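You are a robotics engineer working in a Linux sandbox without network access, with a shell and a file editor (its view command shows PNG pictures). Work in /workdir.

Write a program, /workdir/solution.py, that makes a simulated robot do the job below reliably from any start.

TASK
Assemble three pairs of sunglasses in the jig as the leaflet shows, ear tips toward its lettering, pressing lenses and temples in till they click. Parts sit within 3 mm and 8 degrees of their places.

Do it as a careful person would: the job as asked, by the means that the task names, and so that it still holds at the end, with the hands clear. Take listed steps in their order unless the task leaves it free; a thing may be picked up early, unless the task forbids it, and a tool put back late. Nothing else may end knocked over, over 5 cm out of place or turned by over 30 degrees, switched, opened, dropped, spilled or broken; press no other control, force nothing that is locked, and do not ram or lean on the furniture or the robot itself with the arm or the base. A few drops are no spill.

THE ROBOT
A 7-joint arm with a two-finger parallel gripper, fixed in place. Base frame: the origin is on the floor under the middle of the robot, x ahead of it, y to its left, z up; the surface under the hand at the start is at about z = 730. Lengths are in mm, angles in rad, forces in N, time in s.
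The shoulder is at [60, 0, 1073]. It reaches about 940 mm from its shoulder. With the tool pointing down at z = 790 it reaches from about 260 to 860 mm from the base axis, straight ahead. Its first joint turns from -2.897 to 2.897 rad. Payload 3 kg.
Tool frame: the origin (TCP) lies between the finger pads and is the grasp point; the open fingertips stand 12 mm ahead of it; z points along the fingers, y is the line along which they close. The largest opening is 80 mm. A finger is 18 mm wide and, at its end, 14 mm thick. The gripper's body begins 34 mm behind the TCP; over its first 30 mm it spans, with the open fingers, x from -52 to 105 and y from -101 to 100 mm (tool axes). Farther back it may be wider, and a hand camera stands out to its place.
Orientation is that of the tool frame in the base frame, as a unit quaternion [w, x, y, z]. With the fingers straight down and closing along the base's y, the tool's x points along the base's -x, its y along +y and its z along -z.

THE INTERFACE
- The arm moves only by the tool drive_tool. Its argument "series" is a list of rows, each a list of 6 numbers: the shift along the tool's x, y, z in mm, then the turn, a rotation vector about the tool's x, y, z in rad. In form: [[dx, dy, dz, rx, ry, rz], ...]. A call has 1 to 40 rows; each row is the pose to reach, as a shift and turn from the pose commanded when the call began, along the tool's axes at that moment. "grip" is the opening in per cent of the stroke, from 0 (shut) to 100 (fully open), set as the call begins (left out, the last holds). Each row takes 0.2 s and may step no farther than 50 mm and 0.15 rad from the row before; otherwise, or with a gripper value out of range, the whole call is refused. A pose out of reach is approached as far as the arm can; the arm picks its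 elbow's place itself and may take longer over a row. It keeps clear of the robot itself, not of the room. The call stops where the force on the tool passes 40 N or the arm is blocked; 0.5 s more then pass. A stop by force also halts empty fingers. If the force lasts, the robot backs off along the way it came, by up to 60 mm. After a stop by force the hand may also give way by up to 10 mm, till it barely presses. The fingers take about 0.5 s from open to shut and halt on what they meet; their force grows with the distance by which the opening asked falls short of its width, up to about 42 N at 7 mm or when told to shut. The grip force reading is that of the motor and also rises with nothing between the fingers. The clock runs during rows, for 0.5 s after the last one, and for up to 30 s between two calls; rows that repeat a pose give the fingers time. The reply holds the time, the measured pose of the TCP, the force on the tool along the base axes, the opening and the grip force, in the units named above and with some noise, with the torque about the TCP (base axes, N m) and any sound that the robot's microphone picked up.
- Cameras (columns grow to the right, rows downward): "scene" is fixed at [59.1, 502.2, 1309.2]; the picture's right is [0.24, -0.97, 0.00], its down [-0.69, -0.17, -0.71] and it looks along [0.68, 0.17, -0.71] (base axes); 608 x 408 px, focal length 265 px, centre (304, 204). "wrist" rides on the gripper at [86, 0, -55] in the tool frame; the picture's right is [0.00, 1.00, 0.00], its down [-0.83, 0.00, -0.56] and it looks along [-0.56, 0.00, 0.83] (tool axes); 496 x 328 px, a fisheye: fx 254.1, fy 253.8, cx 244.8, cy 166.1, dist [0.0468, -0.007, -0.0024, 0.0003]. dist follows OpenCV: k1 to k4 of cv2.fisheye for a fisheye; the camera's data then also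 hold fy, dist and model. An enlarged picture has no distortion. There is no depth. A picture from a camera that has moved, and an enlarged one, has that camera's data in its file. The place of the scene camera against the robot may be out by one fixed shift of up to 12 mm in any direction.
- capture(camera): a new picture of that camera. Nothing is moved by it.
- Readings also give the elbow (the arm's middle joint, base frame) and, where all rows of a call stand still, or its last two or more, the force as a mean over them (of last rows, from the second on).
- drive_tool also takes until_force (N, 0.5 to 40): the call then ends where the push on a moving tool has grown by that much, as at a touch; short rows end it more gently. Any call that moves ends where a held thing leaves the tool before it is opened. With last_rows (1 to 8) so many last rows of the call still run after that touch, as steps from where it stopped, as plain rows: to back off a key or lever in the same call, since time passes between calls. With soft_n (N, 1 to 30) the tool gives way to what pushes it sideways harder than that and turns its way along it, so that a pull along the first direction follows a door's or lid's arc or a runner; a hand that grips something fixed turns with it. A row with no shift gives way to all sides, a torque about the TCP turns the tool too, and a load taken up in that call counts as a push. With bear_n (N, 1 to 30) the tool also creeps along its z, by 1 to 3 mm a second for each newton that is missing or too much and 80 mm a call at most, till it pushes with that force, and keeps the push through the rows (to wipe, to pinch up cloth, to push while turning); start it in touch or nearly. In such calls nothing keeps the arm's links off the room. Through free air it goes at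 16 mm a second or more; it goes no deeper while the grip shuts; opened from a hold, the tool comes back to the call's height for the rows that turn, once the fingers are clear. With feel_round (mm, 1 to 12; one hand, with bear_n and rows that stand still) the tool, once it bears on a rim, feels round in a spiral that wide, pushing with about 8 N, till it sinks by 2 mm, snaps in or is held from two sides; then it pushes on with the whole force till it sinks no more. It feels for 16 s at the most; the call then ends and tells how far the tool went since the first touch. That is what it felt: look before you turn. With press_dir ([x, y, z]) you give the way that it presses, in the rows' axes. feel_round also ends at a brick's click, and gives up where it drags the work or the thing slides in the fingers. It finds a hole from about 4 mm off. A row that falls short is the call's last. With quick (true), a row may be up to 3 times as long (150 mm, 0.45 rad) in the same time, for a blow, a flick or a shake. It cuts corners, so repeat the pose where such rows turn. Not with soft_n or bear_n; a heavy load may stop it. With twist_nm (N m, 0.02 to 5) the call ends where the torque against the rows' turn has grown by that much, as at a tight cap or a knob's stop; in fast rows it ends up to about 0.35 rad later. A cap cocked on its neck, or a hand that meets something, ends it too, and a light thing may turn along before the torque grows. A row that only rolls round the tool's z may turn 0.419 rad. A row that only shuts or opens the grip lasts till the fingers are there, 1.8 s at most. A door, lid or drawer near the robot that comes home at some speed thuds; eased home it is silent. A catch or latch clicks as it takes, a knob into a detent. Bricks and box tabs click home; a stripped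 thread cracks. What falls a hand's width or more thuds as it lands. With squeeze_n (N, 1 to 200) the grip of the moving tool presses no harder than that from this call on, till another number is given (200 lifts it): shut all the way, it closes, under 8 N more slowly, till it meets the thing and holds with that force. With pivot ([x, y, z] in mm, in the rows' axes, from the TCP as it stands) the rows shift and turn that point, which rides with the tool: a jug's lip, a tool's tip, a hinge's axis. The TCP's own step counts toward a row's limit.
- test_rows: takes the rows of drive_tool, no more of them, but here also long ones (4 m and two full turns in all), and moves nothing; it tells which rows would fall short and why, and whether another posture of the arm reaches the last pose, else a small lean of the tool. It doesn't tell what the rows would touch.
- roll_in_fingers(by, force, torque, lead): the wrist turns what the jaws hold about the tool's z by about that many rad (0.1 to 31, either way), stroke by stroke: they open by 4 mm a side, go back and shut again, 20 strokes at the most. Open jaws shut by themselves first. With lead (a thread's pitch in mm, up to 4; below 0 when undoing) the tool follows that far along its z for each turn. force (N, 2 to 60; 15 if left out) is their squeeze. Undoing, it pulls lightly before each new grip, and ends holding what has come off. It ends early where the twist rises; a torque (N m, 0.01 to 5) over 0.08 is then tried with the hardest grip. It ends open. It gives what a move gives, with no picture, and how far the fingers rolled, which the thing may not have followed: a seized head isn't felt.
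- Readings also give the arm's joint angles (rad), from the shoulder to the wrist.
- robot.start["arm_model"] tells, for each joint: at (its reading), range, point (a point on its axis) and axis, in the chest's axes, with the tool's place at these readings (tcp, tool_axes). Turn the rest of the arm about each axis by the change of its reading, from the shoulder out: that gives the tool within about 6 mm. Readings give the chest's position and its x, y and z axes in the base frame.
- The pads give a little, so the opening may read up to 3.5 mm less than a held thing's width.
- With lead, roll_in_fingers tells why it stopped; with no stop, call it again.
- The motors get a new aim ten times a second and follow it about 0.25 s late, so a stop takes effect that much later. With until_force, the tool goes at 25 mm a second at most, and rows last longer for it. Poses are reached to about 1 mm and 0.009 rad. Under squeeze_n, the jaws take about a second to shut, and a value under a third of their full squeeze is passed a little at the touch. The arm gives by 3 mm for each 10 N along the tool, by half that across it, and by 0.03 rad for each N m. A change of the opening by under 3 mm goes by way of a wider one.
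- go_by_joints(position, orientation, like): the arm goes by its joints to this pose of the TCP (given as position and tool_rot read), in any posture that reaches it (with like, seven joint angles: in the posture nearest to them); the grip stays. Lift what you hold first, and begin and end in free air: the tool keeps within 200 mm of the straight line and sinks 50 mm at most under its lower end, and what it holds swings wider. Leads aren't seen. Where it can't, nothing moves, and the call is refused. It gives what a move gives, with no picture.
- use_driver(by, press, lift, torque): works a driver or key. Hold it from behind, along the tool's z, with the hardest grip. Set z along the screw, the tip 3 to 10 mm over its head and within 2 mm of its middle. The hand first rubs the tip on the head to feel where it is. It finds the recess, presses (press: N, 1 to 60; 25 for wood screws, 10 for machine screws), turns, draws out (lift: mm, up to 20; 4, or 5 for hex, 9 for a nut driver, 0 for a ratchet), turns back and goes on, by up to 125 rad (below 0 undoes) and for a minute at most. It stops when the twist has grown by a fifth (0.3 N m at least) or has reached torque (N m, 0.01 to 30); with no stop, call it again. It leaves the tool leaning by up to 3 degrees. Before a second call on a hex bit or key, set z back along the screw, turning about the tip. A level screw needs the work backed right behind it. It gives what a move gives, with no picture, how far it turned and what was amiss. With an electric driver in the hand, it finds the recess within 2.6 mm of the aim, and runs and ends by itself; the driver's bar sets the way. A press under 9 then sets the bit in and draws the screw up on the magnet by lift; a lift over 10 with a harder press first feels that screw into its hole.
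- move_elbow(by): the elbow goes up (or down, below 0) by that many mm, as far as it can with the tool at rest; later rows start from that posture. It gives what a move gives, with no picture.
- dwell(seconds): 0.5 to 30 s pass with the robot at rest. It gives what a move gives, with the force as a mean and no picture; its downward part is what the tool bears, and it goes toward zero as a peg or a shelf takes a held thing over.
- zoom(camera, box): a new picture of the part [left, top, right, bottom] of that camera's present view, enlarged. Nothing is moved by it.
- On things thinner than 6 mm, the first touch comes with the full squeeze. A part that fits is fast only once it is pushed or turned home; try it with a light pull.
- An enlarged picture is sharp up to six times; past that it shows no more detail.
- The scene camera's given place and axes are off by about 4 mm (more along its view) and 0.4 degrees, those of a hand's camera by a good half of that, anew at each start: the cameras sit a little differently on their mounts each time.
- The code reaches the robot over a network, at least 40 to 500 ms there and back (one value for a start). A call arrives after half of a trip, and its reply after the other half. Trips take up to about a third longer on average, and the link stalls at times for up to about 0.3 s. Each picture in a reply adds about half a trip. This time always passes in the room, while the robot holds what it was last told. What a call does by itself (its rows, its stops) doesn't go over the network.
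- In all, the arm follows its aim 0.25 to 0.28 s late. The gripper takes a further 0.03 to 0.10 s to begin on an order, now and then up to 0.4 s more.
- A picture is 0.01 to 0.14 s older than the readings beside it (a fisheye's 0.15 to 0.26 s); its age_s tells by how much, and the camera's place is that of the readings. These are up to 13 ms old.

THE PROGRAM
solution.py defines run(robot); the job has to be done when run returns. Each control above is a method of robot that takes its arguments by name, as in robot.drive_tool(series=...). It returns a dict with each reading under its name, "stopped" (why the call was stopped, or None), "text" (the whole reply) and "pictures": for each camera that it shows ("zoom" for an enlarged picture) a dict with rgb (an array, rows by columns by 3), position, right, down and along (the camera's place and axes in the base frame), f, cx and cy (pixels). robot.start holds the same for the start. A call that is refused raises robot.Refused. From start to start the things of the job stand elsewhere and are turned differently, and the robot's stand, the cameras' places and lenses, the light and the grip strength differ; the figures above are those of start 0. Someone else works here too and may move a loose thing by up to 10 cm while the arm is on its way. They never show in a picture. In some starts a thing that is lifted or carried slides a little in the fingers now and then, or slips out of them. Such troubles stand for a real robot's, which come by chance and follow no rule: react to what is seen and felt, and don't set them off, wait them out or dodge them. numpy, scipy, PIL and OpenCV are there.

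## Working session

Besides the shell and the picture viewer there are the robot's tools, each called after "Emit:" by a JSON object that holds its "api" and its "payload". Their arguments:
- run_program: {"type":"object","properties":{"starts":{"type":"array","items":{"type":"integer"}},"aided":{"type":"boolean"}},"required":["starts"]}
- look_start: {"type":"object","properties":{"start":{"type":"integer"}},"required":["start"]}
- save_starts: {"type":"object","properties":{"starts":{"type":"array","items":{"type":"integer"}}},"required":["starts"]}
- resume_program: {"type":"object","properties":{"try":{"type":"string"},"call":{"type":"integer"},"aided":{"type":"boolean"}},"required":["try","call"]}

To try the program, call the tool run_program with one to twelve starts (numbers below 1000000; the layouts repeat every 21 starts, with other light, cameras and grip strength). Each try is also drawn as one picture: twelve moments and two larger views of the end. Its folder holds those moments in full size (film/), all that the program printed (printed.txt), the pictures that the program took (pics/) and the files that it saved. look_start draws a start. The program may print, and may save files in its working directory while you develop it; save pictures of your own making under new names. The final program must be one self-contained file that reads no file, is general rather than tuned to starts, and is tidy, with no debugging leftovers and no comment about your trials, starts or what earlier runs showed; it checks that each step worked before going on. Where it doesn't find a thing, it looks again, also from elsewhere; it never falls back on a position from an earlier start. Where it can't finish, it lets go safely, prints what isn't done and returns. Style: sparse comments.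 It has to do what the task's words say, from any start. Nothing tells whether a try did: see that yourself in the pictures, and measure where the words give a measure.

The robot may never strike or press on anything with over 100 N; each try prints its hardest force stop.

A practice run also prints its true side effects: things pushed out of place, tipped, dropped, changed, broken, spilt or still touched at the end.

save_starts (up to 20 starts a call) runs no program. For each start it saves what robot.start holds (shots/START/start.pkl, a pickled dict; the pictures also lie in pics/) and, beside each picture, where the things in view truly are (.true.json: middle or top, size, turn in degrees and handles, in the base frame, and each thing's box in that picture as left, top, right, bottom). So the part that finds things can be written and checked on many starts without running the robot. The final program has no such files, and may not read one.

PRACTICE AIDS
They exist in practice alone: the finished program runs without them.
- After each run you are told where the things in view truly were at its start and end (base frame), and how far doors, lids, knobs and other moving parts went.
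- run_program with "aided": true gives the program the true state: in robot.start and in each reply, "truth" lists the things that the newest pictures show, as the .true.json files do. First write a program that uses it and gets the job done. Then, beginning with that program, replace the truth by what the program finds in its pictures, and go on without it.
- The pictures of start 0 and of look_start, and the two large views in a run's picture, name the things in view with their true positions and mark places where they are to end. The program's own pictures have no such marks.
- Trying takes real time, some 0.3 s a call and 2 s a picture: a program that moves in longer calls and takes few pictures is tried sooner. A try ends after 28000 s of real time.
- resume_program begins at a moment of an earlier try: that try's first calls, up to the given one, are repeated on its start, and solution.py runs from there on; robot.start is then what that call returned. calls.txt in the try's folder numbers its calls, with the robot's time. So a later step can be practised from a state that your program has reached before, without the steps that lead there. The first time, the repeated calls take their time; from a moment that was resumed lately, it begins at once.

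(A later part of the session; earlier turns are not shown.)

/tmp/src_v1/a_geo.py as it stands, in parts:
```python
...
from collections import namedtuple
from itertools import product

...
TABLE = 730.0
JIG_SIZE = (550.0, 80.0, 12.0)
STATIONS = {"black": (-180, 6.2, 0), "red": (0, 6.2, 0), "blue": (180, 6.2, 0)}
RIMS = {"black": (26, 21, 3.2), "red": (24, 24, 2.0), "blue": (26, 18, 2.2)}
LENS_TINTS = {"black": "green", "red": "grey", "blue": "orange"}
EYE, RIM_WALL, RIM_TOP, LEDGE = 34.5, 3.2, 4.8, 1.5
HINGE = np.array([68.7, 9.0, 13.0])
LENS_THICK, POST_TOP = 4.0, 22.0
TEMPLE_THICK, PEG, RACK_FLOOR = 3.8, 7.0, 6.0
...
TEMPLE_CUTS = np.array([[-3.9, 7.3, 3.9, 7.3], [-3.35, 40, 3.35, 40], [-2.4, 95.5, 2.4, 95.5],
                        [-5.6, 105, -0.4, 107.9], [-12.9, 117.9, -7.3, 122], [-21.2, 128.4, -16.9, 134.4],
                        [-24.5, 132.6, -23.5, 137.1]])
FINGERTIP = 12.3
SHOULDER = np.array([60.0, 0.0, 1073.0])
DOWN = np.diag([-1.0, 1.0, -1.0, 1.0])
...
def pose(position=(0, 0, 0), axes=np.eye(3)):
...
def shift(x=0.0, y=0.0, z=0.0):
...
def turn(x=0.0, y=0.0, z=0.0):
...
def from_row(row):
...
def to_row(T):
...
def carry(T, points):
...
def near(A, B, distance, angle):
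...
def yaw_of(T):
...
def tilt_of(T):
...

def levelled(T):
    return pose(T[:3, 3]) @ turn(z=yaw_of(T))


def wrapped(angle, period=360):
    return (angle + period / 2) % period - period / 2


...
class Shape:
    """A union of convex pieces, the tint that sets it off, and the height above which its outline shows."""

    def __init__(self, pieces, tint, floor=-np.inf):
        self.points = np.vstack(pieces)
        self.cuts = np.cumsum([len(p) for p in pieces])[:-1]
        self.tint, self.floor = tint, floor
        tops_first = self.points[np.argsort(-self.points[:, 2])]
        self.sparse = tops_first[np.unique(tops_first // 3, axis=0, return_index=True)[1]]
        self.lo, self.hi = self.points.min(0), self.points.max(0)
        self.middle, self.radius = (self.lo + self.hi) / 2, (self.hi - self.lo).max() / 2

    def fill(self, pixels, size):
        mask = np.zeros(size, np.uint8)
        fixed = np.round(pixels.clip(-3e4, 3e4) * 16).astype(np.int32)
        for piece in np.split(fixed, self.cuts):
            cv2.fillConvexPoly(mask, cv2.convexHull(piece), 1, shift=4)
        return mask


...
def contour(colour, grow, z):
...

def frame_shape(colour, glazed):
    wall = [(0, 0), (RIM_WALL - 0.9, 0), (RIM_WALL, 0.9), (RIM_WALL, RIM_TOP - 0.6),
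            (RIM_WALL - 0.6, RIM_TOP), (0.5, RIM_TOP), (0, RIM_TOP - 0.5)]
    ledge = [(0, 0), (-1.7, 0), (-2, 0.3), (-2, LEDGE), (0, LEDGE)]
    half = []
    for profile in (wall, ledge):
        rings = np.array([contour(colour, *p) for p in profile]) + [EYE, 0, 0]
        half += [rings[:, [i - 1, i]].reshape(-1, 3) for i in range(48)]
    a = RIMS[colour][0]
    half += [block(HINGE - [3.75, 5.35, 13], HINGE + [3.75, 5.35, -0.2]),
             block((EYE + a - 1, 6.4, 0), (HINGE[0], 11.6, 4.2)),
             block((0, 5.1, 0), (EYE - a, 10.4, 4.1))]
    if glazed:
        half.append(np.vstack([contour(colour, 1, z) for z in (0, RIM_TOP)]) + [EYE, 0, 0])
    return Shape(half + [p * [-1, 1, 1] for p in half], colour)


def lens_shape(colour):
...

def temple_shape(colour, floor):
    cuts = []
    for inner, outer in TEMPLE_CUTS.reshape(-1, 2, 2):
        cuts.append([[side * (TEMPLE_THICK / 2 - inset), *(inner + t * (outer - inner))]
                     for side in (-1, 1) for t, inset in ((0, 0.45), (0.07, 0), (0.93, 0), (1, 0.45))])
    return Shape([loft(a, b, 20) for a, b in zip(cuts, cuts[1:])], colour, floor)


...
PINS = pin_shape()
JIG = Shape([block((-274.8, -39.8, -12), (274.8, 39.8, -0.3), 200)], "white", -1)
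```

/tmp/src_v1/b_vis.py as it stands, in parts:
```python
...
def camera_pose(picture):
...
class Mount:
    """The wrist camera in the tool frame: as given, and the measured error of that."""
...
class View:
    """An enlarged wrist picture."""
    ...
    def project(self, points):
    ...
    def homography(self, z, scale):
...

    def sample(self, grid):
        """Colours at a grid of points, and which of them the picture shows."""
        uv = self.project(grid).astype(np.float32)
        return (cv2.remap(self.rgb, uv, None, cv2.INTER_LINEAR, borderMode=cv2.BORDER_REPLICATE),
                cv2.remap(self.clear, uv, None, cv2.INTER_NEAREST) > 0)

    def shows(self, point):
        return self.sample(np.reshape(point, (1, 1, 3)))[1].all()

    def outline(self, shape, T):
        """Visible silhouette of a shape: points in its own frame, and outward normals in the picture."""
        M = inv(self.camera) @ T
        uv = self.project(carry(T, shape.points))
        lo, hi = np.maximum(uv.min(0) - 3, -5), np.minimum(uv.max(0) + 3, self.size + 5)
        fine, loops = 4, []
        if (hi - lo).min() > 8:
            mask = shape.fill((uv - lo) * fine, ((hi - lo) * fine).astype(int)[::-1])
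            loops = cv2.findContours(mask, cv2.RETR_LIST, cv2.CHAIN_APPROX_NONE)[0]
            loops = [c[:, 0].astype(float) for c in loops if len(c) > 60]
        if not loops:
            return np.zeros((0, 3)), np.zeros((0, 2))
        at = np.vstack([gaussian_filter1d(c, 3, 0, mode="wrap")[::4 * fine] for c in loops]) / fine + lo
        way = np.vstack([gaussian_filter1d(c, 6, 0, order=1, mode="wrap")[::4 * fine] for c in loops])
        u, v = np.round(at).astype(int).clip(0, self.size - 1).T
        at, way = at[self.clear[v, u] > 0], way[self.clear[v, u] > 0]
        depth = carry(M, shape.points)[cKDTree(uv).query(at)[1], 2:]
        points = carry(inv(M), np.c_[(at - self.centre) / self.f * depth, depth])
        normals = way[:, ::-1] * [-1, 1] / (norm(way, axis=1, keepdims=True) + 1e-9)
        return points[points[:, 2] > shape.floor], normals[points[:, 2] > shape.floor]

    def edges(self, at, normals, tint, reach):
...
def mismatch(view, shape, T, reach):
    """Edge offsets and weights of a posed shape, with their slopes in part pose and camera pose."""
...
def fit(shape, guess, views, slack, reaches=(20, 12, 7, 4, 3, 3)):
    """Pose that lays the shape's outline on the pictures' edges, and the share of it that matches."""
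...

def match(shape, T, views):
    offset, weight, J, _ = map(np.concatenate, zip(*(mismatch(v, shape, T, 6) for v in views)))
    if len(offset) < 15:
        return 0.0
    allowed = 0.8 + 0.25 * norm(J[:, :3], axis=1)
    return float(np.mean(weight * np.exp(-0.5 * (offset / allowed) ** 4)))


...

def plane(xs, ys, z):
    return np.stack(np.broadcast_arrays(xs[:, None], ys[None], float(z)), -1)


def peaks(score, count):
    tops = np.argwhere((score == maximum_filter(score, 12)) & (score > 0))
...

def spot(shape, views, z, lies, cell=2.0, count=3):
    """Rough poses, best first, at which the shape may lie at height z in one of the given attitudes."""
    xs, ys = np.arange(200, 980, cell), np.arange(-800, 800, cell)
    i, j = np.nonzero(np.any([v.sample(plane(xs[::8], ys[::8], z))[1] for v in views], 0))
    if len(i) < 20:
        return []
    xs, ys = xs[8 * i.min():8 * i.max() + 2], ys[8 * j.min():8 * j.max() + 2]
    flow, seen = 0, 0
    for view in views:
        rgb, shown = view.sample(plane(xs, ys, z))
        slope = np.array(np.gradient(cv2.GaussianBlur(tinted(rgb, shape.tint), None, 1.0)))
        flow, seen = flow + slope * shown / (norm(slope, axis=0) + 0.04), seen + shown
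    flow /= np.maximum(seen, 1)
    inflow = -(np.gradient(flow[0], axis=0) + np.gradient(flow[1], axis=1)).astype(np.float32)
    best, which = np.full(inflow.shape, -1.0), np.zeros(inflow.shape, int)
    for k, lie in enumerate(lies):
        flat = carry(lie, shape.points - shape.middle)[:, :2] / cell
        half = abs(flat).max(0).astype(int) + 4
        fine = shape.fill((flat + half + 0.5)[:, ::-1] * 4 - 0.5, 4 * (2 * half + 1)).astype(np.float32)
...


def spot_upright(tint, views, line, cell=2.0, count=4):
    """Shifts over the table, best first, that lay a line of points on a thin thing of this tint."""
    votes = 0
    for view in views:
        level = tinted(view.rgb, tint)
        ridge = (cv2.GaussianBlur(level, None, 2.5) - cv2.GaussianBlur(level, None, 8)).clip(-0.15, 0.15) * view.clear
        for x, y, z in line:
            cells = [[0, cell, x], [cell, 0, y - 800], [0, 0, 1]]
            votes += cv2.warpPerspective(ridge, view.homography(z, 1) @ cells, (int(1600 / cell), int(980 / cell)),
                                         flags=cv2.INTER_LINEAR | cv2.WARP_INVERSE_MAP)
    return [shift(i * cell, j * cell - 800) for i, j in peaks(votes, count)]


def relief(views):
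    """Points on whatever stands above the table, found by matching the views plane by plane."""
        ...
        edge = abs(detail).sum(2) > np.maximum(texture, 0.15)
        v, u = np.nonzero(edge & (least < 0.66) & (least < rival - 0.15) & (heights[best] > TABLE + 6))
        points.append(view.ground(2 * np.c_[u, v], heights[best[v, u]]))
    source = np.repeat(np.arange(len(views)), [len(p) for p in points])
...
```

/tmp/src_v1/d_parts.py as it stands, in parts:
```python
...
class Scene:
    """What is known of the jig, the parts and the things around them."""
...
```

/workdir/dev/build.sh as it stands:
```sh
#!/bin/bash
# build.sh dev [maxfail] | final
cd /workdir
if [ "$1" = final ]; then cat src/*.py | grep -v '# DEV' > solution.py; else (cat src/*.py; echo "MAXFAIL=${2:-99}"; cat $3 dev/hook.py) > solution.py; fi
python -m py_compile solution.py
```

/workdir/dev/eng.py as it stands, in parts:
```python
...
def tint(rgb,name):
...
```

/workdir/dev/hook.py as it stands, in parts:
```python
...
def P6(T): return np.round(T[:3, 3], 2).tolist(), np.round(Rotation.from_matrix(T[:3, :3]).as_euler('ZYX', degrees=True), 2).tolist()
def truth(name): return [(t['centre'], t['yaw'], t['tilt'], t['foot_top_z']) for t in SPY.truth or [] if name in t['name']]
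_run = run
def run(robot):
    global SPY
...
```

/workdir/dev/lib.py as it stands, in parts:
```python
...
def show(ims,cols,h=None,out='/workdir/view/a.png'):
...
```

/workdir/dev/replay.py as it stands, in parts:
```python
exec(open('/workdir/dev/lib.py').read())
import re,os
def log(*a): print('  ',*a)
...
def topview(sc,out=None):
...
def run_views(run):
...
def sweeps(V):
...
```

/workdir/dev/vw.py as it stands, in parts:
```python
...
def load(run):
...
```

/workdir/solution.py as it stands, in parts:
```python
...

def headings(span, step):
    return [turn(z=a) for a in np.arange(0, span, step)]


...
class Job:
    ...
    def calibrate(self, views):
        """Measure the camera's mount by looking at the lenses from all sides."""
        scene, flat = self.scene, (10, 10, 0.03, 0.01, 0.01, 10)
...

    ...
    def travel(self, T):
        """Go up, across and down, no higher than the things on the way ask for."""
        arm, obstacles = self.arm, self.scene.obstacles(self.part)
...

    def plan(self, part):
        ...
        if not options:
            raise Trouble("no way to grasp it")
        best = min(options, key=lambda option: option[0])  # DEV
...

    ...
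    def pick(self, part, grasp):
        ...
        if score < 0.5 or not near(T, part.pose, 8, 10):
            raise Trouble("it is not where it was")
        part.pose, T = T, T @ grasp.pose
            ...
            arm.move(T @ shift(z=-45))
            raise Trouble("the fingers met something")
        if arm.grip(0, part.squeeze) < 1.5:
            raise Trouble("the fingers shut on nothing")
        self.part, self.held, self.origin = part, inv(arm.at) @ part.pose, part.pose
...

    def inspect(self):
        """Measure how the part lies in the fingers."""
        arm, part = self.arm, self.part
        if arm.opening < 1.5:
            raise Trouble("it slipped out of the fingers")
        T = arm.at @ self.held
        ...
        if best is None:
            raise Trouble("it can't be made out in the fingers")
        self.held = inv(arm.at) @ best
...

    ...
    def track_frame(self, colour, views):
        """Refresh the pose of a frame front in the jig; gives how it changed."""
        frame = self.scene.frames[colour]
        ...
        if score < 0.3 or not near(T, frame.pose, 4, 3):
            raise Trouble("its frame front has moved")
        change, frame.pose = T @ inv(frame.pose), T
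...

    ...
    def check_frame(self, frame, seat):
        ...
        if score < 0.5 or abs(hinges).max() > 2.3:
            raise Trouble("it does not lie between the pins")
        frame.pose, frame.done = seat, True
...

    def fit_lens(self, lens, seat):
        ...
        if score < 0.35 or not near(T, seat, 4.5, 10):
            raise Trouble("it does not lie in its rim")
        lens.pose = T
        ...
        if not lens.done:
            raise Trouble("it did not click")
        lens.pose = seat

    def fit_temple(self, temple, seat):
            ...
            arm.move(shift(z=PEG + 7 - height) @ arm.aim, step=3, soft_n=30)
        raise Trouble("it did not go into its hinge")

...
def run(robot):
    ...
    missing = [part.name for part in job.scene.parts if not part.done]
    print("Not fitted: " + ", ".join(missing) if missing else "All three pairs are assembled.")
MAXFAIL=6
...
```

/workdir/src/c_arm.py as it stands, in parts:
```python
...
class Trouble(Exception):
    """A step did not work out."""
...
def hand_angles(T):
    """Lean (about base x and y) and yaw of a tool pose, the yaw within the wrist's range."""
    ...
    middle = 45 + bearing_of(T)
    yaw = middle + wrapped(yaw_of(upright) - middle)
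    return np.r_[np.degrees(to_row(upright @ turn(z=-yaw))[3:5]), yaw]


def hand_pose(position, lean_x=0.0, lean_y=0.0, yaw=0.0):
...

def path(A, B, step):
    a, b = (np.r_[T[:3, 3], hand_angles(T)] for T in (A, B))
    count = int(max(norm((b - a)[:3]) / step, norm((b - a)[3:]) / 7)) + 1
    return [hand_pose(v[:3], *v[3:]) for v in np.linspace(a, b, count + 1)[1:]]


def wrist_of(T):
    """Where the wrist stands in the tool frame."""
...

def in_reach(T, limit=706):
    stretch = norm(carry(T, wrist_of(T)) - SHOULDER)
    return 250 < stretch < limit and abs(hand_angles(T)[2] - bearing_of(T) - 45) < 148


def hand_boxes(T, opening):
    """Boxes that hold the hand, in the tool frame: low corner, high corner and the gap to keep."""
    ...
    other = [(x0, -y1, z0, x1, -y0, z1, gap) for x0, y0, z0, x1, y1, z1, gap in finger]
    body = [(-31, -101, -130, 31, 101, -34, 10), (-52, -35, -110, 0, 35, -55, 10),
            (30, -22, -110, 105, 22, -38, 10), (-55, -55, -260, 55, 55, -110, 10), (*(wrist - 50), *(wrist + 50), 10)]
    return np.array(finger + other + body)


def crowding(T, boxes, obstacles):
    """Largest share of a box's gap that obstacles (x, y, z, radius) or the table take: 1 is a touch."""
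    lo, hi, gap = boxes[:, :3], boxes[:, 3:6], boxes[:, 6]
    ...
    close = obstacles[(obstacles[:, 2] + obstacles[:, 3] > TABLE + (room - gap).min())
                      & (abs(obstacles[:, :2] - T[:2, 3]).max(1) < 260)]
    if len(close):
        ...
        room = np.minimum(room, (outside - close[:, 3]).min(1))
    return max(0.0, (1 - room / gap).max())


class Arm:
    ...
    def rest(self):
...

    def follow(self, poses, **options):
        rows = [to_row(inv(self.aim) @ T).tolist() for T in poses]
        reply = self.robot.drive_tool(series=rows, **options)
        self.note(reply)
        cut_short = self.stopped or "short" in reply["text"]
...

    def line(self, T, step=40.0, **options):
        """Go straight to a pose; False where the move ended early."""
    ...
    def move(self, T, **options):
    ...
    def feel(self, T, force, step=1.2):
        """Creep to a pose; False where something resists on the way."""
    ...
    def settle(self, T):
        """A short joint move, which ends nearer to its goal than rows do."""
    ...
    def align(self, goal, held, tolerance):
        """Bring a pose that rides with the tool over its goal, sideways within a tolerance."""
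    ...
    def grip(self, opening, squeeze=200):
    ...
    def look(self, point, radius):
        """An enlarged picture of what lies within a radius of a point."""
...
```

```bash
cd /workdir; cp -r src /tmp/src_v2; python - <<'E'
import re
def sub(f,a,b):
    s=open(f).read(); assert s.count(a)==1,(f,a,s.count(a)); open(f,'w').write(s.replace(a,b))
f='src/b_vis.py'
sub(f,'''    def sample(self, grid):
        """Colours at a grid of points, and which of them the picture shows."""
        uv = self.project(grid).astype(np.float32)
        return (cv2.remap(self.rgb, uv, None, cv2.INTER_LINEAR, borderMode=cv2.BORDER_REPLICATE),
                cv2.remap(self.clear, uv, None, cv2.INTER_NEAREST) > 0)

    def shows(self, point):
        return self.sample(np.reshape(point, (1, 1, 3)))[1].all()
''','''    def overhead(self, image, xs, ys, z):
        """An image of this view laid on a level grid."""
        cells = [[0, xs[1] - xs[0], xs[0]], [ys[1] - ys[0], 0, ys[0]], [0, 0, 1]]
        return cv2.warpPerspective(image, self.homography(z, 1) @ cells, (len(ys), len(xs)),
                                   flags=cv2.INTER_LINEAR | cv2.WARP_INVERSE_MAP, borderMode=cv2.BORDER_REPLICATE)

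    def sample(self, image, points):
        u, v = np.round(self.project(points)).clip(0, self.size - 1).astype(int).T
        return image[v, u]

    def shows(self, points):
        return self.sample(self.clear, points).all()
''')
sub(f,'''def spot(shape, views, z, lies, cell=2.0, count=3):
    """Rough poses, best first, at which the shape may lie at height z in one of the given attitudes."""
    xs, ys = np.arange(200, 980, cell), np.arange(-800, 800, cell)
    i, j = np.nonzero(np.any([v.sample(plane(xs[::8], ys[::8], z))[1] for v in views], 0))
    if len(i) < 20:
        return []
    xs, ys = xs[8 * i.min():8 * i.max() + 2], ys[8 * j.min():8 * j.max() + 2]
    flow, seen = 0, 0
    for view in views:
        rgb, shown = view.sample(plane(xs, ys, z))
''','''def spot(shape, views, area, z, lies, cell=2.0, count=3):
    """Rough poses, best first, at which the shape may lie at height z in one of the given attitudes."""
    xs, ys = (np.arange(*span, cell) for span in area)
    flow, seen = 0, 0
    for view in views:
        rgb, shown = view.overhead(view.rgb, xs, ys, z), view.overhead(view.clear, xs, ys, z)
''')
sub(f,'''def spot_upright(tint, views, line, cell=2.0, count=4):
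    """Shifts over the table, best first, that lay a line of points on a thin thing of this tint."""
    votes = 0
''','''def spot_upright(tint, views, area, line, cell=2.0, count=4):
    """Shifts over the table, best first, that lay a line of points on a thin thing of this tint."""
    xs, ys = (np.arange(*span, cell) for span in area)
    votes = 0
''')
sub(f,'''        for x, y, z in line:
            cells = [[0, cell, x], [cell, 0, y - 800], [0, 0, 1]]
            votes += cv2.warpPerspective(ridge, view.homography(z, 1) @ cells, (int(1600 / cell), int(980 / cell)),
                                         flags=cv2.INTER_LINEAR | cv2.WARP_INVERSE_MAP)
    return [shift(i * cell, j * cell - 800) for i, j in peaks(votes, count)]
''','''        votes += sum(view.overhead(ridge, xs + x, ys + y, z) for x, y, z in line)
    return [shift(xs[i], ys[j]) for i, j in peaks(votes, count)]
''')
sub(f,'''        v, u = np.nonzero(edge & (least < 0.66) & (least < rival - 0.15) & (heights[best] > TABLE + 6))
''','''        # A straight edge can match a parallel one at a false height, so tall points must be corners.
        spread = cv2.cornerEigenValsAndVecs(np.nan_to_num(detail).sum(2), 7, 3)[..., :2]
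        edge &= (spread.min(2) > 0.1 * spread.max(2)) | (heights[best] < TABLE + 40)
        v, u = np.nonzero(edge & (least < 0.66) & (least < rival - 0.15) & (heights[best] > TABLE + 6))
''')
E
cat > dev/t6.py <<'E'
exec(open('/workdir/dev/replay.py').read())
ims=[]
for r,k in (('014_start2',1),('014_start3',0),('014_start3',1),('014_start17',1),('014_start8',0),('014_start16',0)):
    V,raw,jig=run_views(r); vs=[V[n] for n in sweeps(V)[k]]
    sc=Scene(); sc.jig=jig; P=relief(vs); sc.clutter=np.c_[P,0*P[:,0]]; ims.append(topview(sc))
show(ims,2,400)
E
time python dev/t6.py
```

```text
real	6m16.589s
user	6m6.751s
sys	0m3.050s
```

View /workdir/view/a.png

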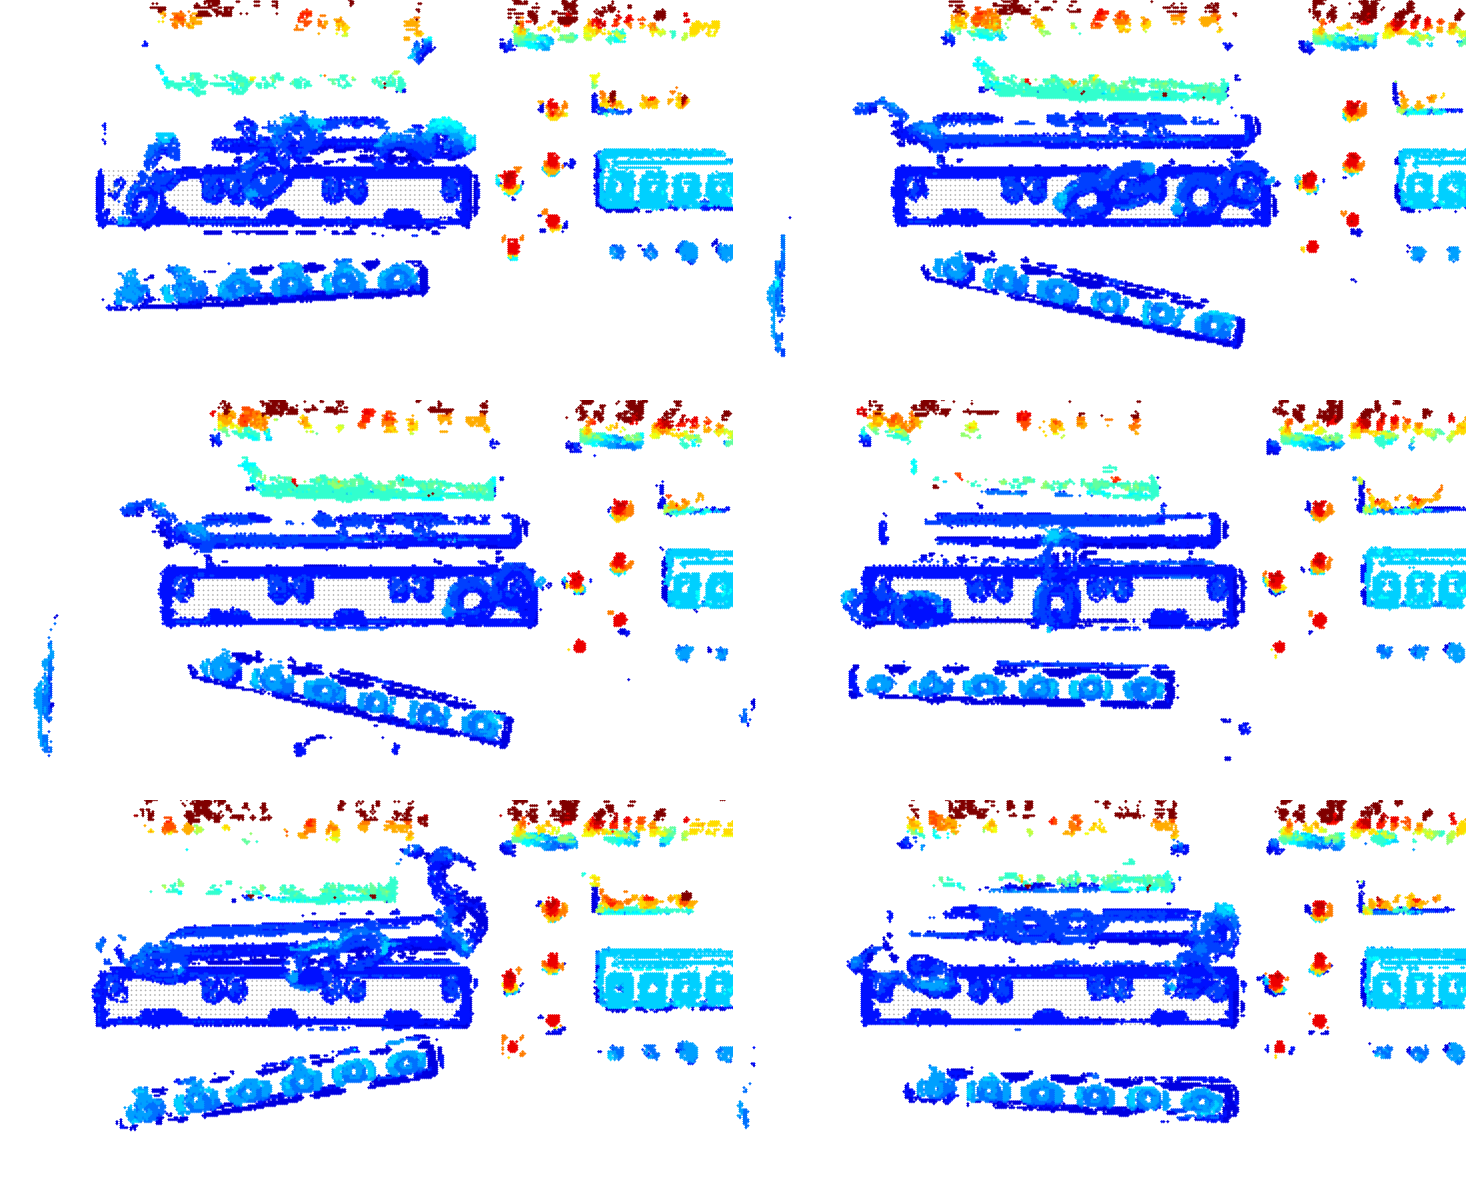

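```bash
cd /workdir; cat > dev/exp5.py <<'E'
def run(robot):
    arm = Arm(robot)
    cam = np.array(robot.start['pictures']['scene']['position'])
    p = np.array([420., 260, 1000]); d = cam - (p + [0,0,100]); d /= norm(d)
    z = np.array([0, 0, -1.]); z -= d * (z @ d); z /= norm(z)
    T = pose(p, np.c_[np.cross(d, z), d, z])
    arm.move(T); arm.rest()
    s = robot.start['pictures']['scene']; q = carry(inv(camera_pose(s)), carry(arm.at, (20, 0, -80))); u = np.array([s['cx'], s['cy']]) + s['f'] * q[:2] / q[2]
    r = robot.zoom(camera='scene', box=np.r_[u - 65, u + 65].tolist())
    import pickle; pickle.dump((arm.at, r['pictures']['zoom']), open('side.pkl', 'wb'))
    arm.move(hand_pose((420, 200, 850), 0, 0, 90)); arm.grip(20)
    for lean in (0, 45, 30, 52):
        T = hand_pose((414, 200, 755), -lean, 0, 90); arm.move(T); arm.settle(T)
        ok = arm.feel(shift(z=-18) @ T, 3); arm.rest()
        print(lean, ok, P6(arm.at), np.round(hand_angles(arm.at), 1), arm.joints)
        arm.move(shift(z=40) @ T)
    arm.move(hand_pose((500, 200, 950), 0, 0, 0))
    for y in (-220, -50, 130, 350, 520):
        for s_ in (1, -1):
            G = hand_pose((669, y, 835), 45 * s_, 0, 90 * s_)
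            rows = [to_row(inv(arm.aim) @ P).tolist() for P in path(arm.aim, G, 40)]
            print(y, s_, in_reach(G), robot.test_rows(series=rows)['text'][:230].replace('\n', '|'))
E
dev/build.sh dev 6 dev/exp5.py
```

```text
(no output)
```

Emit:
{"api": "run_program", "payload": {"starts": [0], "aided": true}}

```text
start 0: the program crashed; ended at 4 s after 3 calls; force stops 0; side effects: none; picture: runs/015_start0/film.png
truly, at the start (base frame, mm): black frame front middle [680.0, 454.0, 748.0], turned 130.0 degrees; red frame front middle [701.0, 49.0, 750.0], turned 162.0 degrees; blue frame front middle [453.0, 415.0, 736.0], turned -48.0 degrees; square sun lens middle [573.0, 346.0, 754.0], turned -89.0 degrees; square sun lens middle [575.0, 106.0, 754.0], turned -89.0 degrees; round sun lens middle [572.0, 426.0, 754.0], turned -89.0 degrees; round sun lens middle [574.0, 186.0, 754.0], turned -89.0 degrees; oval sun lens middle [574.0, 266.0, 754.0], turned -89.0 degrees; oval sun lens middle [576.0, 26.0, 754.0], turned -89.0 degrees; black temple middle [823.0, 255.0, 804.0], turned -90.0 degrees; black temple middle [823.0, 75.0, 804.0], turned -90.0 degrees; red temple middle [823.0, 375.0, 804.0], turned -90.0 degrees; red temple middle [823.0, 135.0, 804.0], turned -90.0 degrees; blue temple middle [823.0, 315.0, 804.0], turned -90.0 degrees; blue temple middle [823.0, 195.0, 804.0], turned -90.0 degrees; lens board middle [574.0, 226.0, 741.0], turned -89.0 degrees
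truly, at the end (base frame, mm): black frame front middle [680.0, 454.0, 748.0], turned 130.0 degrees; red frame front middle [701.0, 49.0, 750.0], turned 162.0 degrees; blue frame front middle [453.0, 415.0, 736.0], turned -48.0 degrees; square sun lens middle [573.0, 346.0, 754.0], turned -89.0 degrees; square sun lens middle [575.0, 106.0, 754.0], turned -89.0 degrees; round sun lens middle [572.0, 426.0, 754.0], turned -89.0 degrees; round sun lens middle [574.0, 186.0, 754.0], turned -89.0 degrees; oval sun lens middle [574.0, 266.0, 754.0], turned -89.0 degrees; oval sun lens middle [576.0, 26.0, 754.0], turned -89.0 degrees; black temple middle [823.0, 255.0, 804.0], turned -90.0 degrees; red temple middle [823.0, 375.0, 804.0], turned -90.0 degrees; red temple middle [823.0, 135.0, 804.0], turned -90.0 degrees; blue temple middle [823.0, 315.0, 804.0], turned -90.0 degrees; blue temple middle [823.0, 195.0, 804.0], turned -90.0 degrees; lens board middle [574.0, 226.0, 741.0], turned -89.0 degrees; beech batten middle [755.0, 225.0, 737.0], turned -90.0 degrees
Traceback (most recent call last):
  File "solution.py", line 1136, in run
    _run(SPY)
    ~~~~^^^^^
  File "solution.py", line 1089, in run
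    r = robot.zoom(camera='scene', box=np.r_[u - 65, u + 65].tolist())
  File "solution.py", line 1113, in call
    try: r = getattr(s.r, name)(**kw)
             ~~~~~~~~~~~~~~~~~~^^^^^^
Refused: 621.2274365725729 is not a number from 0 to 608
```

```bash
cd /workdir; sed -i 's/p = np.array(\[420., 260, 1000\])/p = np.array([380., 420, 950])/' dev/exp5.py; dev/build.sh dev 6 dev/exp5.py
```

```text
(no output)
```

Emit:
{"api": "run_program", "payload": {"starts": [0], "aided": true}}

```text
start 0: the program ran to its end; ended at 46 s after 36 calls; force stops 1, the hardest at 40 N; side effects: none; picture: runs/016_start0/film.png
truly, at the start (base frame, mm): black frame front middle [680.0, 454.0, 748.0], turned 130.0 degrees; red frame front middle [701.0, 49.0, 750.0], turned 162.0 degrees; blue frame front middle [453.0, 415.0, 736.0], turned -48.0 degrees; square sun lens middle [573.0, 346.0, 754.0], turned -89.0 degrees; square sun lens middle [575.0, 106.0, 754.0], turned -89.0 degrees; round sun lens middle [572.0, 426.0, 754.0], turned -89.0 degrees; round sun lens middle [574.0, 186.0, 754.0], turned -89.0 degrees; oval sun lens middle [574.0, 266.0, 754.0], turned -89.0 degrees; oval sun lens middle [576.0, 26.0, 754.0], turned -89.0 degrees; black temple middle [823.0, 255.0, 804.0], turned -90.0 degrees; black temple middle [823.0, 75.0, 804.0], turned -90.0 degrees; red temple middle [823.0, 375.0, 804.0], turned -90.0 degrees; red temple middle [823.0, 135.0, 804.0], turned -90.0 degrees; blue temple middle [823.0, 315.0, 804.0], turned -90.0 degrees; blue temple middle [823.0, 195.0, 804.0], turned -90.0 degrees; lens board middle [574.0, 226.0, 741.0], turned -89.0 degrees
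truly, at the end (base frame, mm): black frame front middle [680.0, 454.0, 748.0], turned 130.0 degrees; red frame front middle [701.0, 49.0, 750.0], turned 162.0 degrees; blue frame front middle [453.0, 415.0, 736.0], turned -48.0 degrees; square sun lens middle [573.0, 346.0, 754.0], turned -89.0 degrees; square sun lens middle [575.0, 106.0, 754.0], turned -89.0 degrees; round sun lens middle [572.0, 426.0, 754.0], turned -89.0 degrees; round sun lens middle [574.0, 186.0, 754.0], turned -89.0 degrees; oval sun lens middle [574.0, 266.0, 754.0], turned -89.0 degrees; oval sun lens middle [576.0, 26.0, 754.0], turned -89.0 degrees; black temple middle [823.0, 255.0, 804.0], turned -90.0 degrees; black temple middle [823.0, 75.0, 804.0], turned -90.0 degrees; red temple middle [823.0, 375.0, 804.0], turned -90.0 degrees; red temple middle [823.0, 135.0, 804.0], turned -90.0 degrees; blue temple middle [823.0, 315.0, 804.0], turned -90.0 degrees; blue temple middle [823.0, 195.0, 804.0], turned -90.0 degrees; lens board middle [574.0, 226.0, 741.0], turned -89.0 degrees
0 False ([413.8, 199.8, 742.3], [-89.84, 0.16, -180.0]) [ 0.2  0.  90.2] [0.567, 0.431, -0.023, 2.634, 0.138, 0.079, -1.166]
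45 False ([413.6, 199.8, 745.0], [-89.88, -44.72, -179.88]) [-44.7  -0.2  90.2] [1.133, 0.618, -0.389, 2.285, -0.426, 0.885, -0.456]
30 False ([414.2, 200.2, 745.0], [-90.23, -30.0, -179.77]) [-30.   -0.1  89.8] [1.03, 0.511, -0.368, 2.423, -0.4, 0.613, -0.522]
52 False ([414.2, 200.8, 744.7], [-90.18, -52.08, -179.82]) [-52.1  -0.   89.9] [1.127, 0.679, -0.353, 2.199, -0.452, 1.035, -0.414]
-220 1 True every row is in reach
-220 -1 True every row is in reach
-50 1 True every row is in reach
-50 -1 True every row is in reach
130 1 True every row is in reach
130 -1 True every row is in reach
350 1 True every row is in reach
350 -1 False every row is in reach
520 1 True every row is in reach
520 -1 False would fall short: row 12, 13, 14, 15 (row 12: the arm is stretched; short by 13.0 mm and 0.052 rad; no clear posture reaches the last pose from here)
```

```bash
cd /workdir; cut -c1-190 runs/016_start0/trace.txt | sed -n 1,26p | grep -v dwell; cat > /tmp/a.py <<'E'
exec(open('/workdir/dev/lib.py').read())
T,z=pickle.load(open('runs/016_start0/side.pkl','rb'))
im=cv2.resize(z['rgb'][...,::-1],None,fx=1.8,fy=1.8,interpolation=cv2.INTER_CUBIC)
def pr(p):
    q=carry(inv(camera_pose(z))@T,p); return ((np.array([z['cx'],z['cy']])+z['f']*q[...,:2]/q[...,2:])*1.8).astype(int)
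for x in range(-80,141,20): 
    cv2.line(im,pr([x,0,20]),pr([x,0,-200]),(0,255,0),1); cv2.putText(im,str(x),pr([x,0,25]),0,.4,(0,255,255))
for k in range(20,-201,-20):
    cv2.line(im,pr([-80,0,k]),pr([140,0,k]),(0,255,0),1); cv2.putText(im,str(k),pr([-85,0,k]),0,.4,(0,255,255))
cv2.circle(im,pr([86,0,-55]),4,(0,0,255),-1)
cv2.imwrite('view/a.png',im)
E
python /tmp/a.py
```

```text
1 drive [39.5, 137.3, 126.2, 13]  -> [380.5, 419.8, 949.8] F [-0.6, 0.4, 0.1] w 80.1 0.2 t 3.4 
3 zoom
4 drive [203.2, -135.1, 21.2, 7]  -> [420.9, 198.7, 851.2] F [0.1, 0.8, -0.5] w 80.1 0.0 t 7.3 
5 drive [0.0, 0.0, 0.0, 1] {'grip': 25.0, 'squeeze_n': 200} -> [421.7, 198.2, 851.6] F [0.5, 0.2, 0.5] w 19.5 0.1 t 8.6 
6 drive [0.0, 6.0, 95.0, 3]  -> [415.2, 200.2, 757.2] F [-0.5, -0.3, 0.8] w 19.5 0.0 t 9.9 
7 go_by [414.0, 200.0, 755.0]  -> [413.9, 199.6, 755.5] F [0.4, -0.3, -0.2] w 19.5 0.0 t 10.9 
8 drive [0.0, 0.0, 18.0, 16] {'until_force': 3, 'soft_n': 30} -> [413.6, 199.7, 742.5] F [-0.2, -0.2, 0.0] w 19.5 0.0 t 14.1 ['stopped in row 13: the force on the tool pass']
10 drive [-0.3, -0.4, -52.5, 2]  -> [414.3, 200.6, 795.3] F [0.9, -0.2, -0.8] w 19.5 0.0 t 16.4 
11 drive [0.0, 0.0, 40.0, 7]  -> [415.2, 201.1, 754.8] F [-0.3, 0.3, 0.5] w 19.5 0.1 t 18.6 
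12 go_by [414.0, 200.0, 755.0]  -> [413.9, 199.4, 754.9] F [0.0, 0.1, -0.1] w 19.5 0.0 t 19.6 
13 drive [-12.7, 0.0, 12.7, 16] {'until_force': 3, 'soft_n': 30} -> [413.6, 199.9, 745.0] F [-0.1, 0.2, 0.1] w 19.5 0.0 t 22.4 ['stopped in row 11: the force on the tool chan']
15 drive [35.1, -0.4, -35.6, 2]  -> [412.3, 199.3, 795.0] F [-1.3, 0.5, -0.3] w 19.5 0.1 t 24.8 
16 drive [-28.3, 0.0, 28.3, 3]  -> [413.5, 201.8, 757.0] F [-0.2, 0.1, -0.3] w 19.5 0.1 t 26.2 
17 go_by [414.0, 200.0, 755.0]  -> [413.7, 200.4, 755.6] F [-1.7, 0.4, 0.9] w 19.5 0.0 t 27.2 
18 drive [-9.0, 0.0, 15.6, 16] {'until_force': 3, 'soft_n': 30} -> [414.2, 200.2, 745.0] F [0.1, 0.3, 0.3] w 19.5 0.2 t 30.0 ['stopped in row 11: the force on the tool chan']
20 drive [25.2, 0.0, -43.2, 2]  -> [411.4, 201.1, 793.2] F [0.5, 1.1, -0.6] w 19.5 0.1 t 32.4 
21 drive [-20.0, 0.0, 34.6, 4]  -> [414.5, 199.3, 755.2] F [-0.1, -0.4, 1.6] w 19.5 0.2 t 33.9 
22 go_by [414.0, 200.0, 755.0]  -> [414.5, 200.3, 755.0] F [0.2, -0.3, 0.3] w 19.5 0.1 t 34.9 
23 drive [-14.2, 0.0, 11.1, 16] {'until_force': 3, 'soft_n': 30} -> [414.2, 200.8, 744.7] F [0.2, 0.6, -0.3] w 19.5 0.0 t 37.9 ['stopped in row 12: the force on the tool chan']
25 drive [40.2, 0.1, -30.3, 2]  -> [414.2, 198.8, 795.0] F [0.1, 0.8, 0.7] w 19.5 0.0 t 40.2 
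26 drive [122.1, -86.0, -95.4, 15]  -> [499.9, 200.6, 951.0] F [0.5, 0.3, 0.8] w 19.5 0.1 t 44.0 
```

View /workdir/view/a.png

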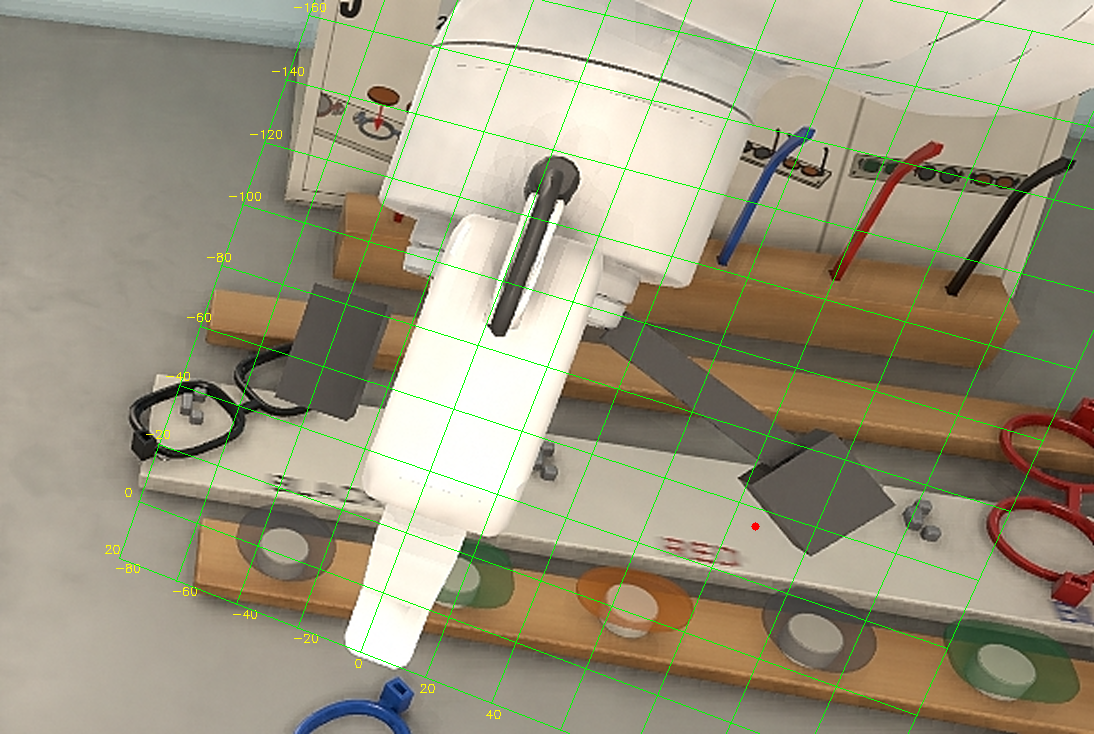

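```bash
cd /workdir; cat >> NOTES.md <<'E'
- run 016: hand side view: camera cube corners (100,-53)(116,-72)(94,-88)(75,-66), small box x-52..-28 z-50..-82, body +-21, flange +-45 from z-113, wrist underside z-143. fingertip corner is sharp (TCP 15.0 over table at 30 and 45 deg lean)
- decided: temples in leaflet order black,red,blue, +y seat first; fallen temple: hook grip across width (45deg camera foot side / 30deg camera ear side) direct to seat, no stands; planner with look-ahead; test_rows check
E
python - <<'E'
def sub(f,a,b):
    s=open(f).read(); assert s.count(a)==1,(f,a,s.count(a)); open(f,'w').write(s.replace(a,b))
f='src/a_geo.py'
sub(f,'''    """A union of convex pieces, the tint that sets it off, and the height above which its outline shows."""

    def __init__(self, pieces, tint, floor=-np.inf):''','''    """A union of convex pieces, the tint that sets it off, and a span of heights left out of its outline."""

    def __init__(self, pieces, tint, hidden=(0, 0)):''')
sub(f,'self.tint, self.floor = tint, floor','self.tint, self.hidden = tint, hidden')
sub(f,'''def frame_shape(colour, glazed):''','''def ring(colour, profile):
    loops = np.array([contour(colour, *p) for p in profile])
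    return [loops[:, [i - 1, i]].reshape(-1, 3) for i in range(loops.shape[1])]


def frame_shape(colour, glazed):''')
sub(f,'''    half = []
    for profile in (wall, ledge):
        rings = np.array([contour(colour, *p) for p in profile]) + [EYE, 0, 0]
        half += [rings[:, [i - 1, i]].reshape(-1, 3) for i in range(48)]
''','''    half = [piece + [EYE, 0, 0] for piece in ring(colour, wall) + ring(colour, ledge)]
''')
sub(f,'def temple_shape(colour, floor):','def temple_shape(colour, hidden=(0, 0)):')
sub(f,'colour, floor)\n','colour, hidden)\n')
sub(f,'"white", -1)','"white", (-20, -1))')
sub(f,'''def levelled(T):
    return pose(T[:3, 3]) @ turn(z=yaw_of(T))


def wrapped(angle, period=360):
    return (angle + period / 2) % period - period / 2
''','''def headings(span, step):
    return [turn(z=angle) for angle in np.arange(0, span, step)]
''')
f='src/b_vis.py'
sub(f,'''        return points[points[:, 2] > shape.floor], normals[points[:, 2] > shape.floor]
''','''        shown = (points[:, 2] <= shape.hidden[0]) | (points[:, 2] >= shape.hidden[1])
        return points[shown], normals[shown]
''')
f='src/c_arm.py'
sub(f,'yaw = middle + wrapped(yaw_of(upright) - middle)','yaw = middle + (yaw_of(upright) - middle + 180) % 360 - 180')
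sub(f,'''def path(A, B, step):
    a, b = (np.r_[T[:3, 3], hand_angles(T)] for T in (A, B))
    count = int(max(norm((b - a)[:3]) / step, norm((b - a)[3:]) / 7)) + 1''','''def path(A, B, step, angle=7):
    a, b = (np.r_[T[:3, 3], hand_angles(T)] for T in (A, B))
    count = int(max(norm((b - a)[:3]) / step, norm((b - a)[3:]) / angle)) + 1''')
sub(f,'''def in_reach(T, limit=706):
    stretch = norm(carry(T, wrist_of(T)) - SHOULDER)
    return 250 < stretch < limit and''','''def in_reach(T):
    stretch = norm(carry(T, wrist_of(T)) - SHOULDER)
    return 250 < stretch < 706 and''')
sub(f,'''    body = [(-31, -101, -130, 31, 101, -34, 10), (-52, -35, -110, 0, 35, -55, 10),
            (30, -22, -110, 105, 22, -38, 10), (-55, -55, -260, 55, 55, -110, 10), (*(wrist - 50), *(wrist + 50), 10)]
    return np.array(finger + other + body)
''','''    body = [(-23, -101, -130, 23, 101, -34, 10), (-53, -35, -113, 0, 35, -49, 10), (0, -35, -113, 32, 35, -60, 10)]
    camera = [(30, -20, -98, 80, 20, -62, 10), (75, -20, -90, 117, 20, -62, 10), (82, -20, -62, 106, 20, -51, 10)]
    arm = [(-47, -47, -260, 47, 47, -112, 12), (*(wrist - [50, 50, 64]), *(wrist + [50, 50, 64]), 12)]
    return np.array(finger + other + body + camera + arm)
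''')
sub(f,'''    """Largest share of a box's gap that obstacles (x, y, z, radius) or the table take: 1 is a touch."""''','''    """How near the table or obstacles (x, y, z, radius) come: 0 is clear, 1 a touch, 2 an overlap of 1 mm."""''')
sub(f,'(abs(obstacles[:, :2] - T[:2, 3]).max(1) < 260)','(abs(obstacles[:, :2] - T[:2, 3]).max(1) < 300)')
sub(f,'    return max(0.0, (1 - room / gap).max())','    return max(0.0, (1 - room / gap).max(), 1 - room.min())')
sub(f,'''    def follow(self, poses, **options):
        rows = [to_row(inv(self.aim) @ T).tolist() for T in poses]
        reply = self.robot.drive_tool(series=rows, **options)
''','''    def rows(self, poses):
        return [to_row(inv(self.aim) @ T).tolist() for T in poses]

    def reaches(self, *goals):
        poses = [T for A, B in zip((self.aim, *goals), goals) for T in path(A, B, 100, 20)]
        return "short" not in self.robot.test_rows(series=self.rows(poses))["text"]

    def follow(self, poses, **options):
        reply = self.robot.drive_tool(series=self.rows(poses), **options)
''')
E
cat > src/d_parts.py <<'E'


# ---------------------------------------------------------------- the parts

# A tool pose in the part's frame. Only from a final grasp can the part be fitted; others lay it aside.
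Grasp = namedtuple("Grasp", "pose opening cost final")


def pinch(tips, yaw, lean=0.0):
    return pose(tips) @ turn(z=yaw) @ turn(y=lean) @ DOWN @ shift(z=-FINGERTIP)


def corner_pinch(corner, yaw, lean):
    return pinch(corner, yaw, lean) @ shift(x=9 * np.sign(lean))


class Part:
    symmetries = [np.eye(4)]
    faces = [np.eye(4)]

    def __init__(self, name, colour, shape):
        self.name, self.colour, self.shape = name, colour, shape
        self.pose, self.done, self.seen, self.attempts = None, False, False, 0
        self.failed_grasps, self.false_finds = [], []

    def visible(self, T):
        """The shape to look for when the part rests at a pose."""
        return self.shape

    def stands(self, T):
        return False

    def slack(self, T):
        """How far a single close look may correct the pose."""
        return 3, 3, 0.1, 0.5, 0.5, 3

    def middle(self, T=None):
        return carry(self.pose if T is None else T, self.shape.middle)

    def refit(self, T, views, slack, reaches=(10, 7, 5, 3, 3)):
        views = [view for view in views if view.shows(self.middle(T))]
        T, score = fit(self.visible(T), T, views, slack, reaches) if len(views) > 1 else (T, 0.0)
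        return self.bedded(T), score

    def bedded(self, T):
        """A pose put flat on the table or the jig, if it nearly is."""
        for face, level in product(self.faces, (TABLE, TABLE + JIG_HEIGHT)):
            lying = T @ inv(face)
            flat = shift(*lying[:2, 3], level) @ turn(z=yaw_of(lying)) @ face
            if norm(carry(flat, self.shape.sparse) - carry(T, self.shape.sparse), axis=1).mean() < 1.2:
                return flat
        return T

    def close_ups(self):
        """Points and radii to look at while the part is held."""
        return [(self.shape.middle, self.shape.radius + 14)]

    def slides(self):
        """Drops and turns in the fingers to start a fit from."""
        return product((0, 6), (0, 8, -8, 20, -20))

    def fit_held(self, T, views):
        return fit(self.shape, T, views, (3, 3, 3, 5, 5, 5))


class Frame(Part):
    squeeze = 25

    def __init__(self, colour):
        super().__init__(f"{colour} frame front", colour, frame_shape(colour, False))
        self.outside = frame_shape(colour, True)

    def visible(self, T):
        return self.outside if self.done else self.shape

    def guesses(self, views, scene):
        for height in (14, 5, 21, 30):
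            spots = spot(self.shape, views, scene.area, TABLE + height, headings(180, 6), count=2)
            yield [T @ shift(z=4) @ flip for T in spots for flip in headings(360, 180)]

    def grasps(self):
        found = [Grasp(pinch((0, 0, 0.8), yaw), 40, 0, True) for yaw in (90, -90)]
        for side, yaw, lean, extra in product((1, -1), (0, 90, -90), range(-30, 31, 10), (0, 2)):
            tips = (side * HINGE[0], HINGE[1], RIM_TOP + 0.7 + extra)
            found.append(Grasp(pinch(tips, yaw + 90 - 90 * side, lean), 22, 0.2 + abs(lean) / 100 + extra / 8, False))
        return found


class Lens(Part):
    squeeze = 18
    places = [shift(side * EYE, 0, LEDGE + 0.5) for side in (-1, 1)]

    def __init__(self, colour):
        super().__init__(f"{LENS_TINTS[colour]} lens", colour, lens_shape(colour))
        self.round = RIMS[colour][0] == RIMS[colour][1]
        self.symmetries = headings(360, 30 if self.round else 180)
        # On a ground of its own tint, only the dark line along its edge shows.
        self.edge = Shape(ring(colour, [(-1.3, LENS_THICK / 2), (0.2, LENS_THICK / 2)]), "black")

    def spots(self, shape, views, area, height, count):
        lies = [turn(z=90)] if self.round else headings(180, 10)
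        return spot(shape, views, area, TABLE + height + LENS_THICK / 2, lies, 1.5, count)

    def guesses(self, views, scene):
        for height, shape in product((POST_TOP, 0, 13, 6, 18), (self.shape, self.edge)):
            yield self.spots(shape, views, scene.area, height, 5)

    def grasps(self):
        a, b, _ = RIMS[self.colour]
        ways = product(self.symmetries, ((0, b), (90, a)), (0, -20, 20), (10, 4), (0.9, 2))
        return [Grasp(spin @ corner_pinch((0, 0, z), yaw, lean), 2 * half + spare,
                      abs(lean) / 50 + (10 - spare) / 20 + (z - 0.9) / 2, yaw == lean == 0)
                for spin, (yaw, half), lean, spare, z in ways if not (self.round and yaw)]


class Temple(Part):
    squeeze = 200
    places = [shift(side * HINGE[0], HINGE[1], HINGE[2] - PEG) for side in (-1, 1)]
    faces = [shift(-70, 0, TEMPLE_THICK / 2) @ turn(x=roll) @ turn(y=90) for roll in (0, 180)]

    def __init__(self, colour):
        super().__init__(f"{colour} temple", colour, temple_shape(colour))
        self.top, self.ends = temple_shape(colour, (0, 38)), temple_shape(colour, (7.8, 136.3))

    def stands(self, T):
        return tilt_of(T) < 20

    def visible(self, T):
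        return self.top if self.stands(T) else self.shape

    def slack(self, T):
        return (2, 0.3, 0.15, 0.3, 0.5, 0.5) if self.stands(T) else (0.1, 3, 3, 3, 0.1, 0.5)

    def close_ups(self):
        return [((0, 0, 15), 42), ((0, -10, 118), 32)]

    def slides(self):
        return product((0, 4, 8, 12, 16, -4), (0, 4, -4, 8, -8, 12, -12, 16, -16))

    def fit_held(self, T, views):
        T, score = fit(self.shape, T, views, (3, 3, 3, 5, 5, 5))
        return T, score * (1 + match(self.ends, T, views, 6)) / 2

    def guesses(self, views, scene):
        ys, zs = TEMPLE_CUTS.reshape(-1, 2, 2).mean(1).T
        spine = [(0, np.interp(z, zs, ys), z) for z in range(44, 135, 10)]
        racked = shift(z=TABLE + RACK_FLOOR) @ turn(z=yaw_of(scene.jig)) @ turn(x=1.5)
        yield [T @ racked for T in spot_upright(self.colour, views, scene.area, carry(racked, spine))]
        for height in (2, 15, 9, 22, 32):
            yield [T for face in self.faces
                   for T in spot(self.shape, views, scene.area, TABLE + height,
                                 [spin @ pose(axes=face[:3, :3]) for spin in headings(360, 3)], count=4)]

    def grasps(self):
        found = [Grasp(pinch((0, -9, 120), 90, -lean) @ shift(z=FINGERTIP), 18, abs(lean - 15) / 50, True)
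                 for lean in range(-30, 51, 5)]
        for face in self.faces:
            hook = shift(0, -14.6, 125.7) @ turn(x=38) @ shift(z=-70) @ inv(face)
            found += [Grasp(hook @ corner_pinch((0, 0, 0.7), yaw, lean), 20, 0.3, True)
                      for yaw, lean in ((0, 45), (180, -28))]
            found += [Grasp(inv(face) @ corner_pinch((x, 0, 0.7), yaw, lean), 18, abs(x) / 200 + abs(lean) / 100, False)
                      for x, yaw, lean in product(range(-50, 16, 13), (0, 180), (0, -25, 25, 40))]
        return found


class Scene:
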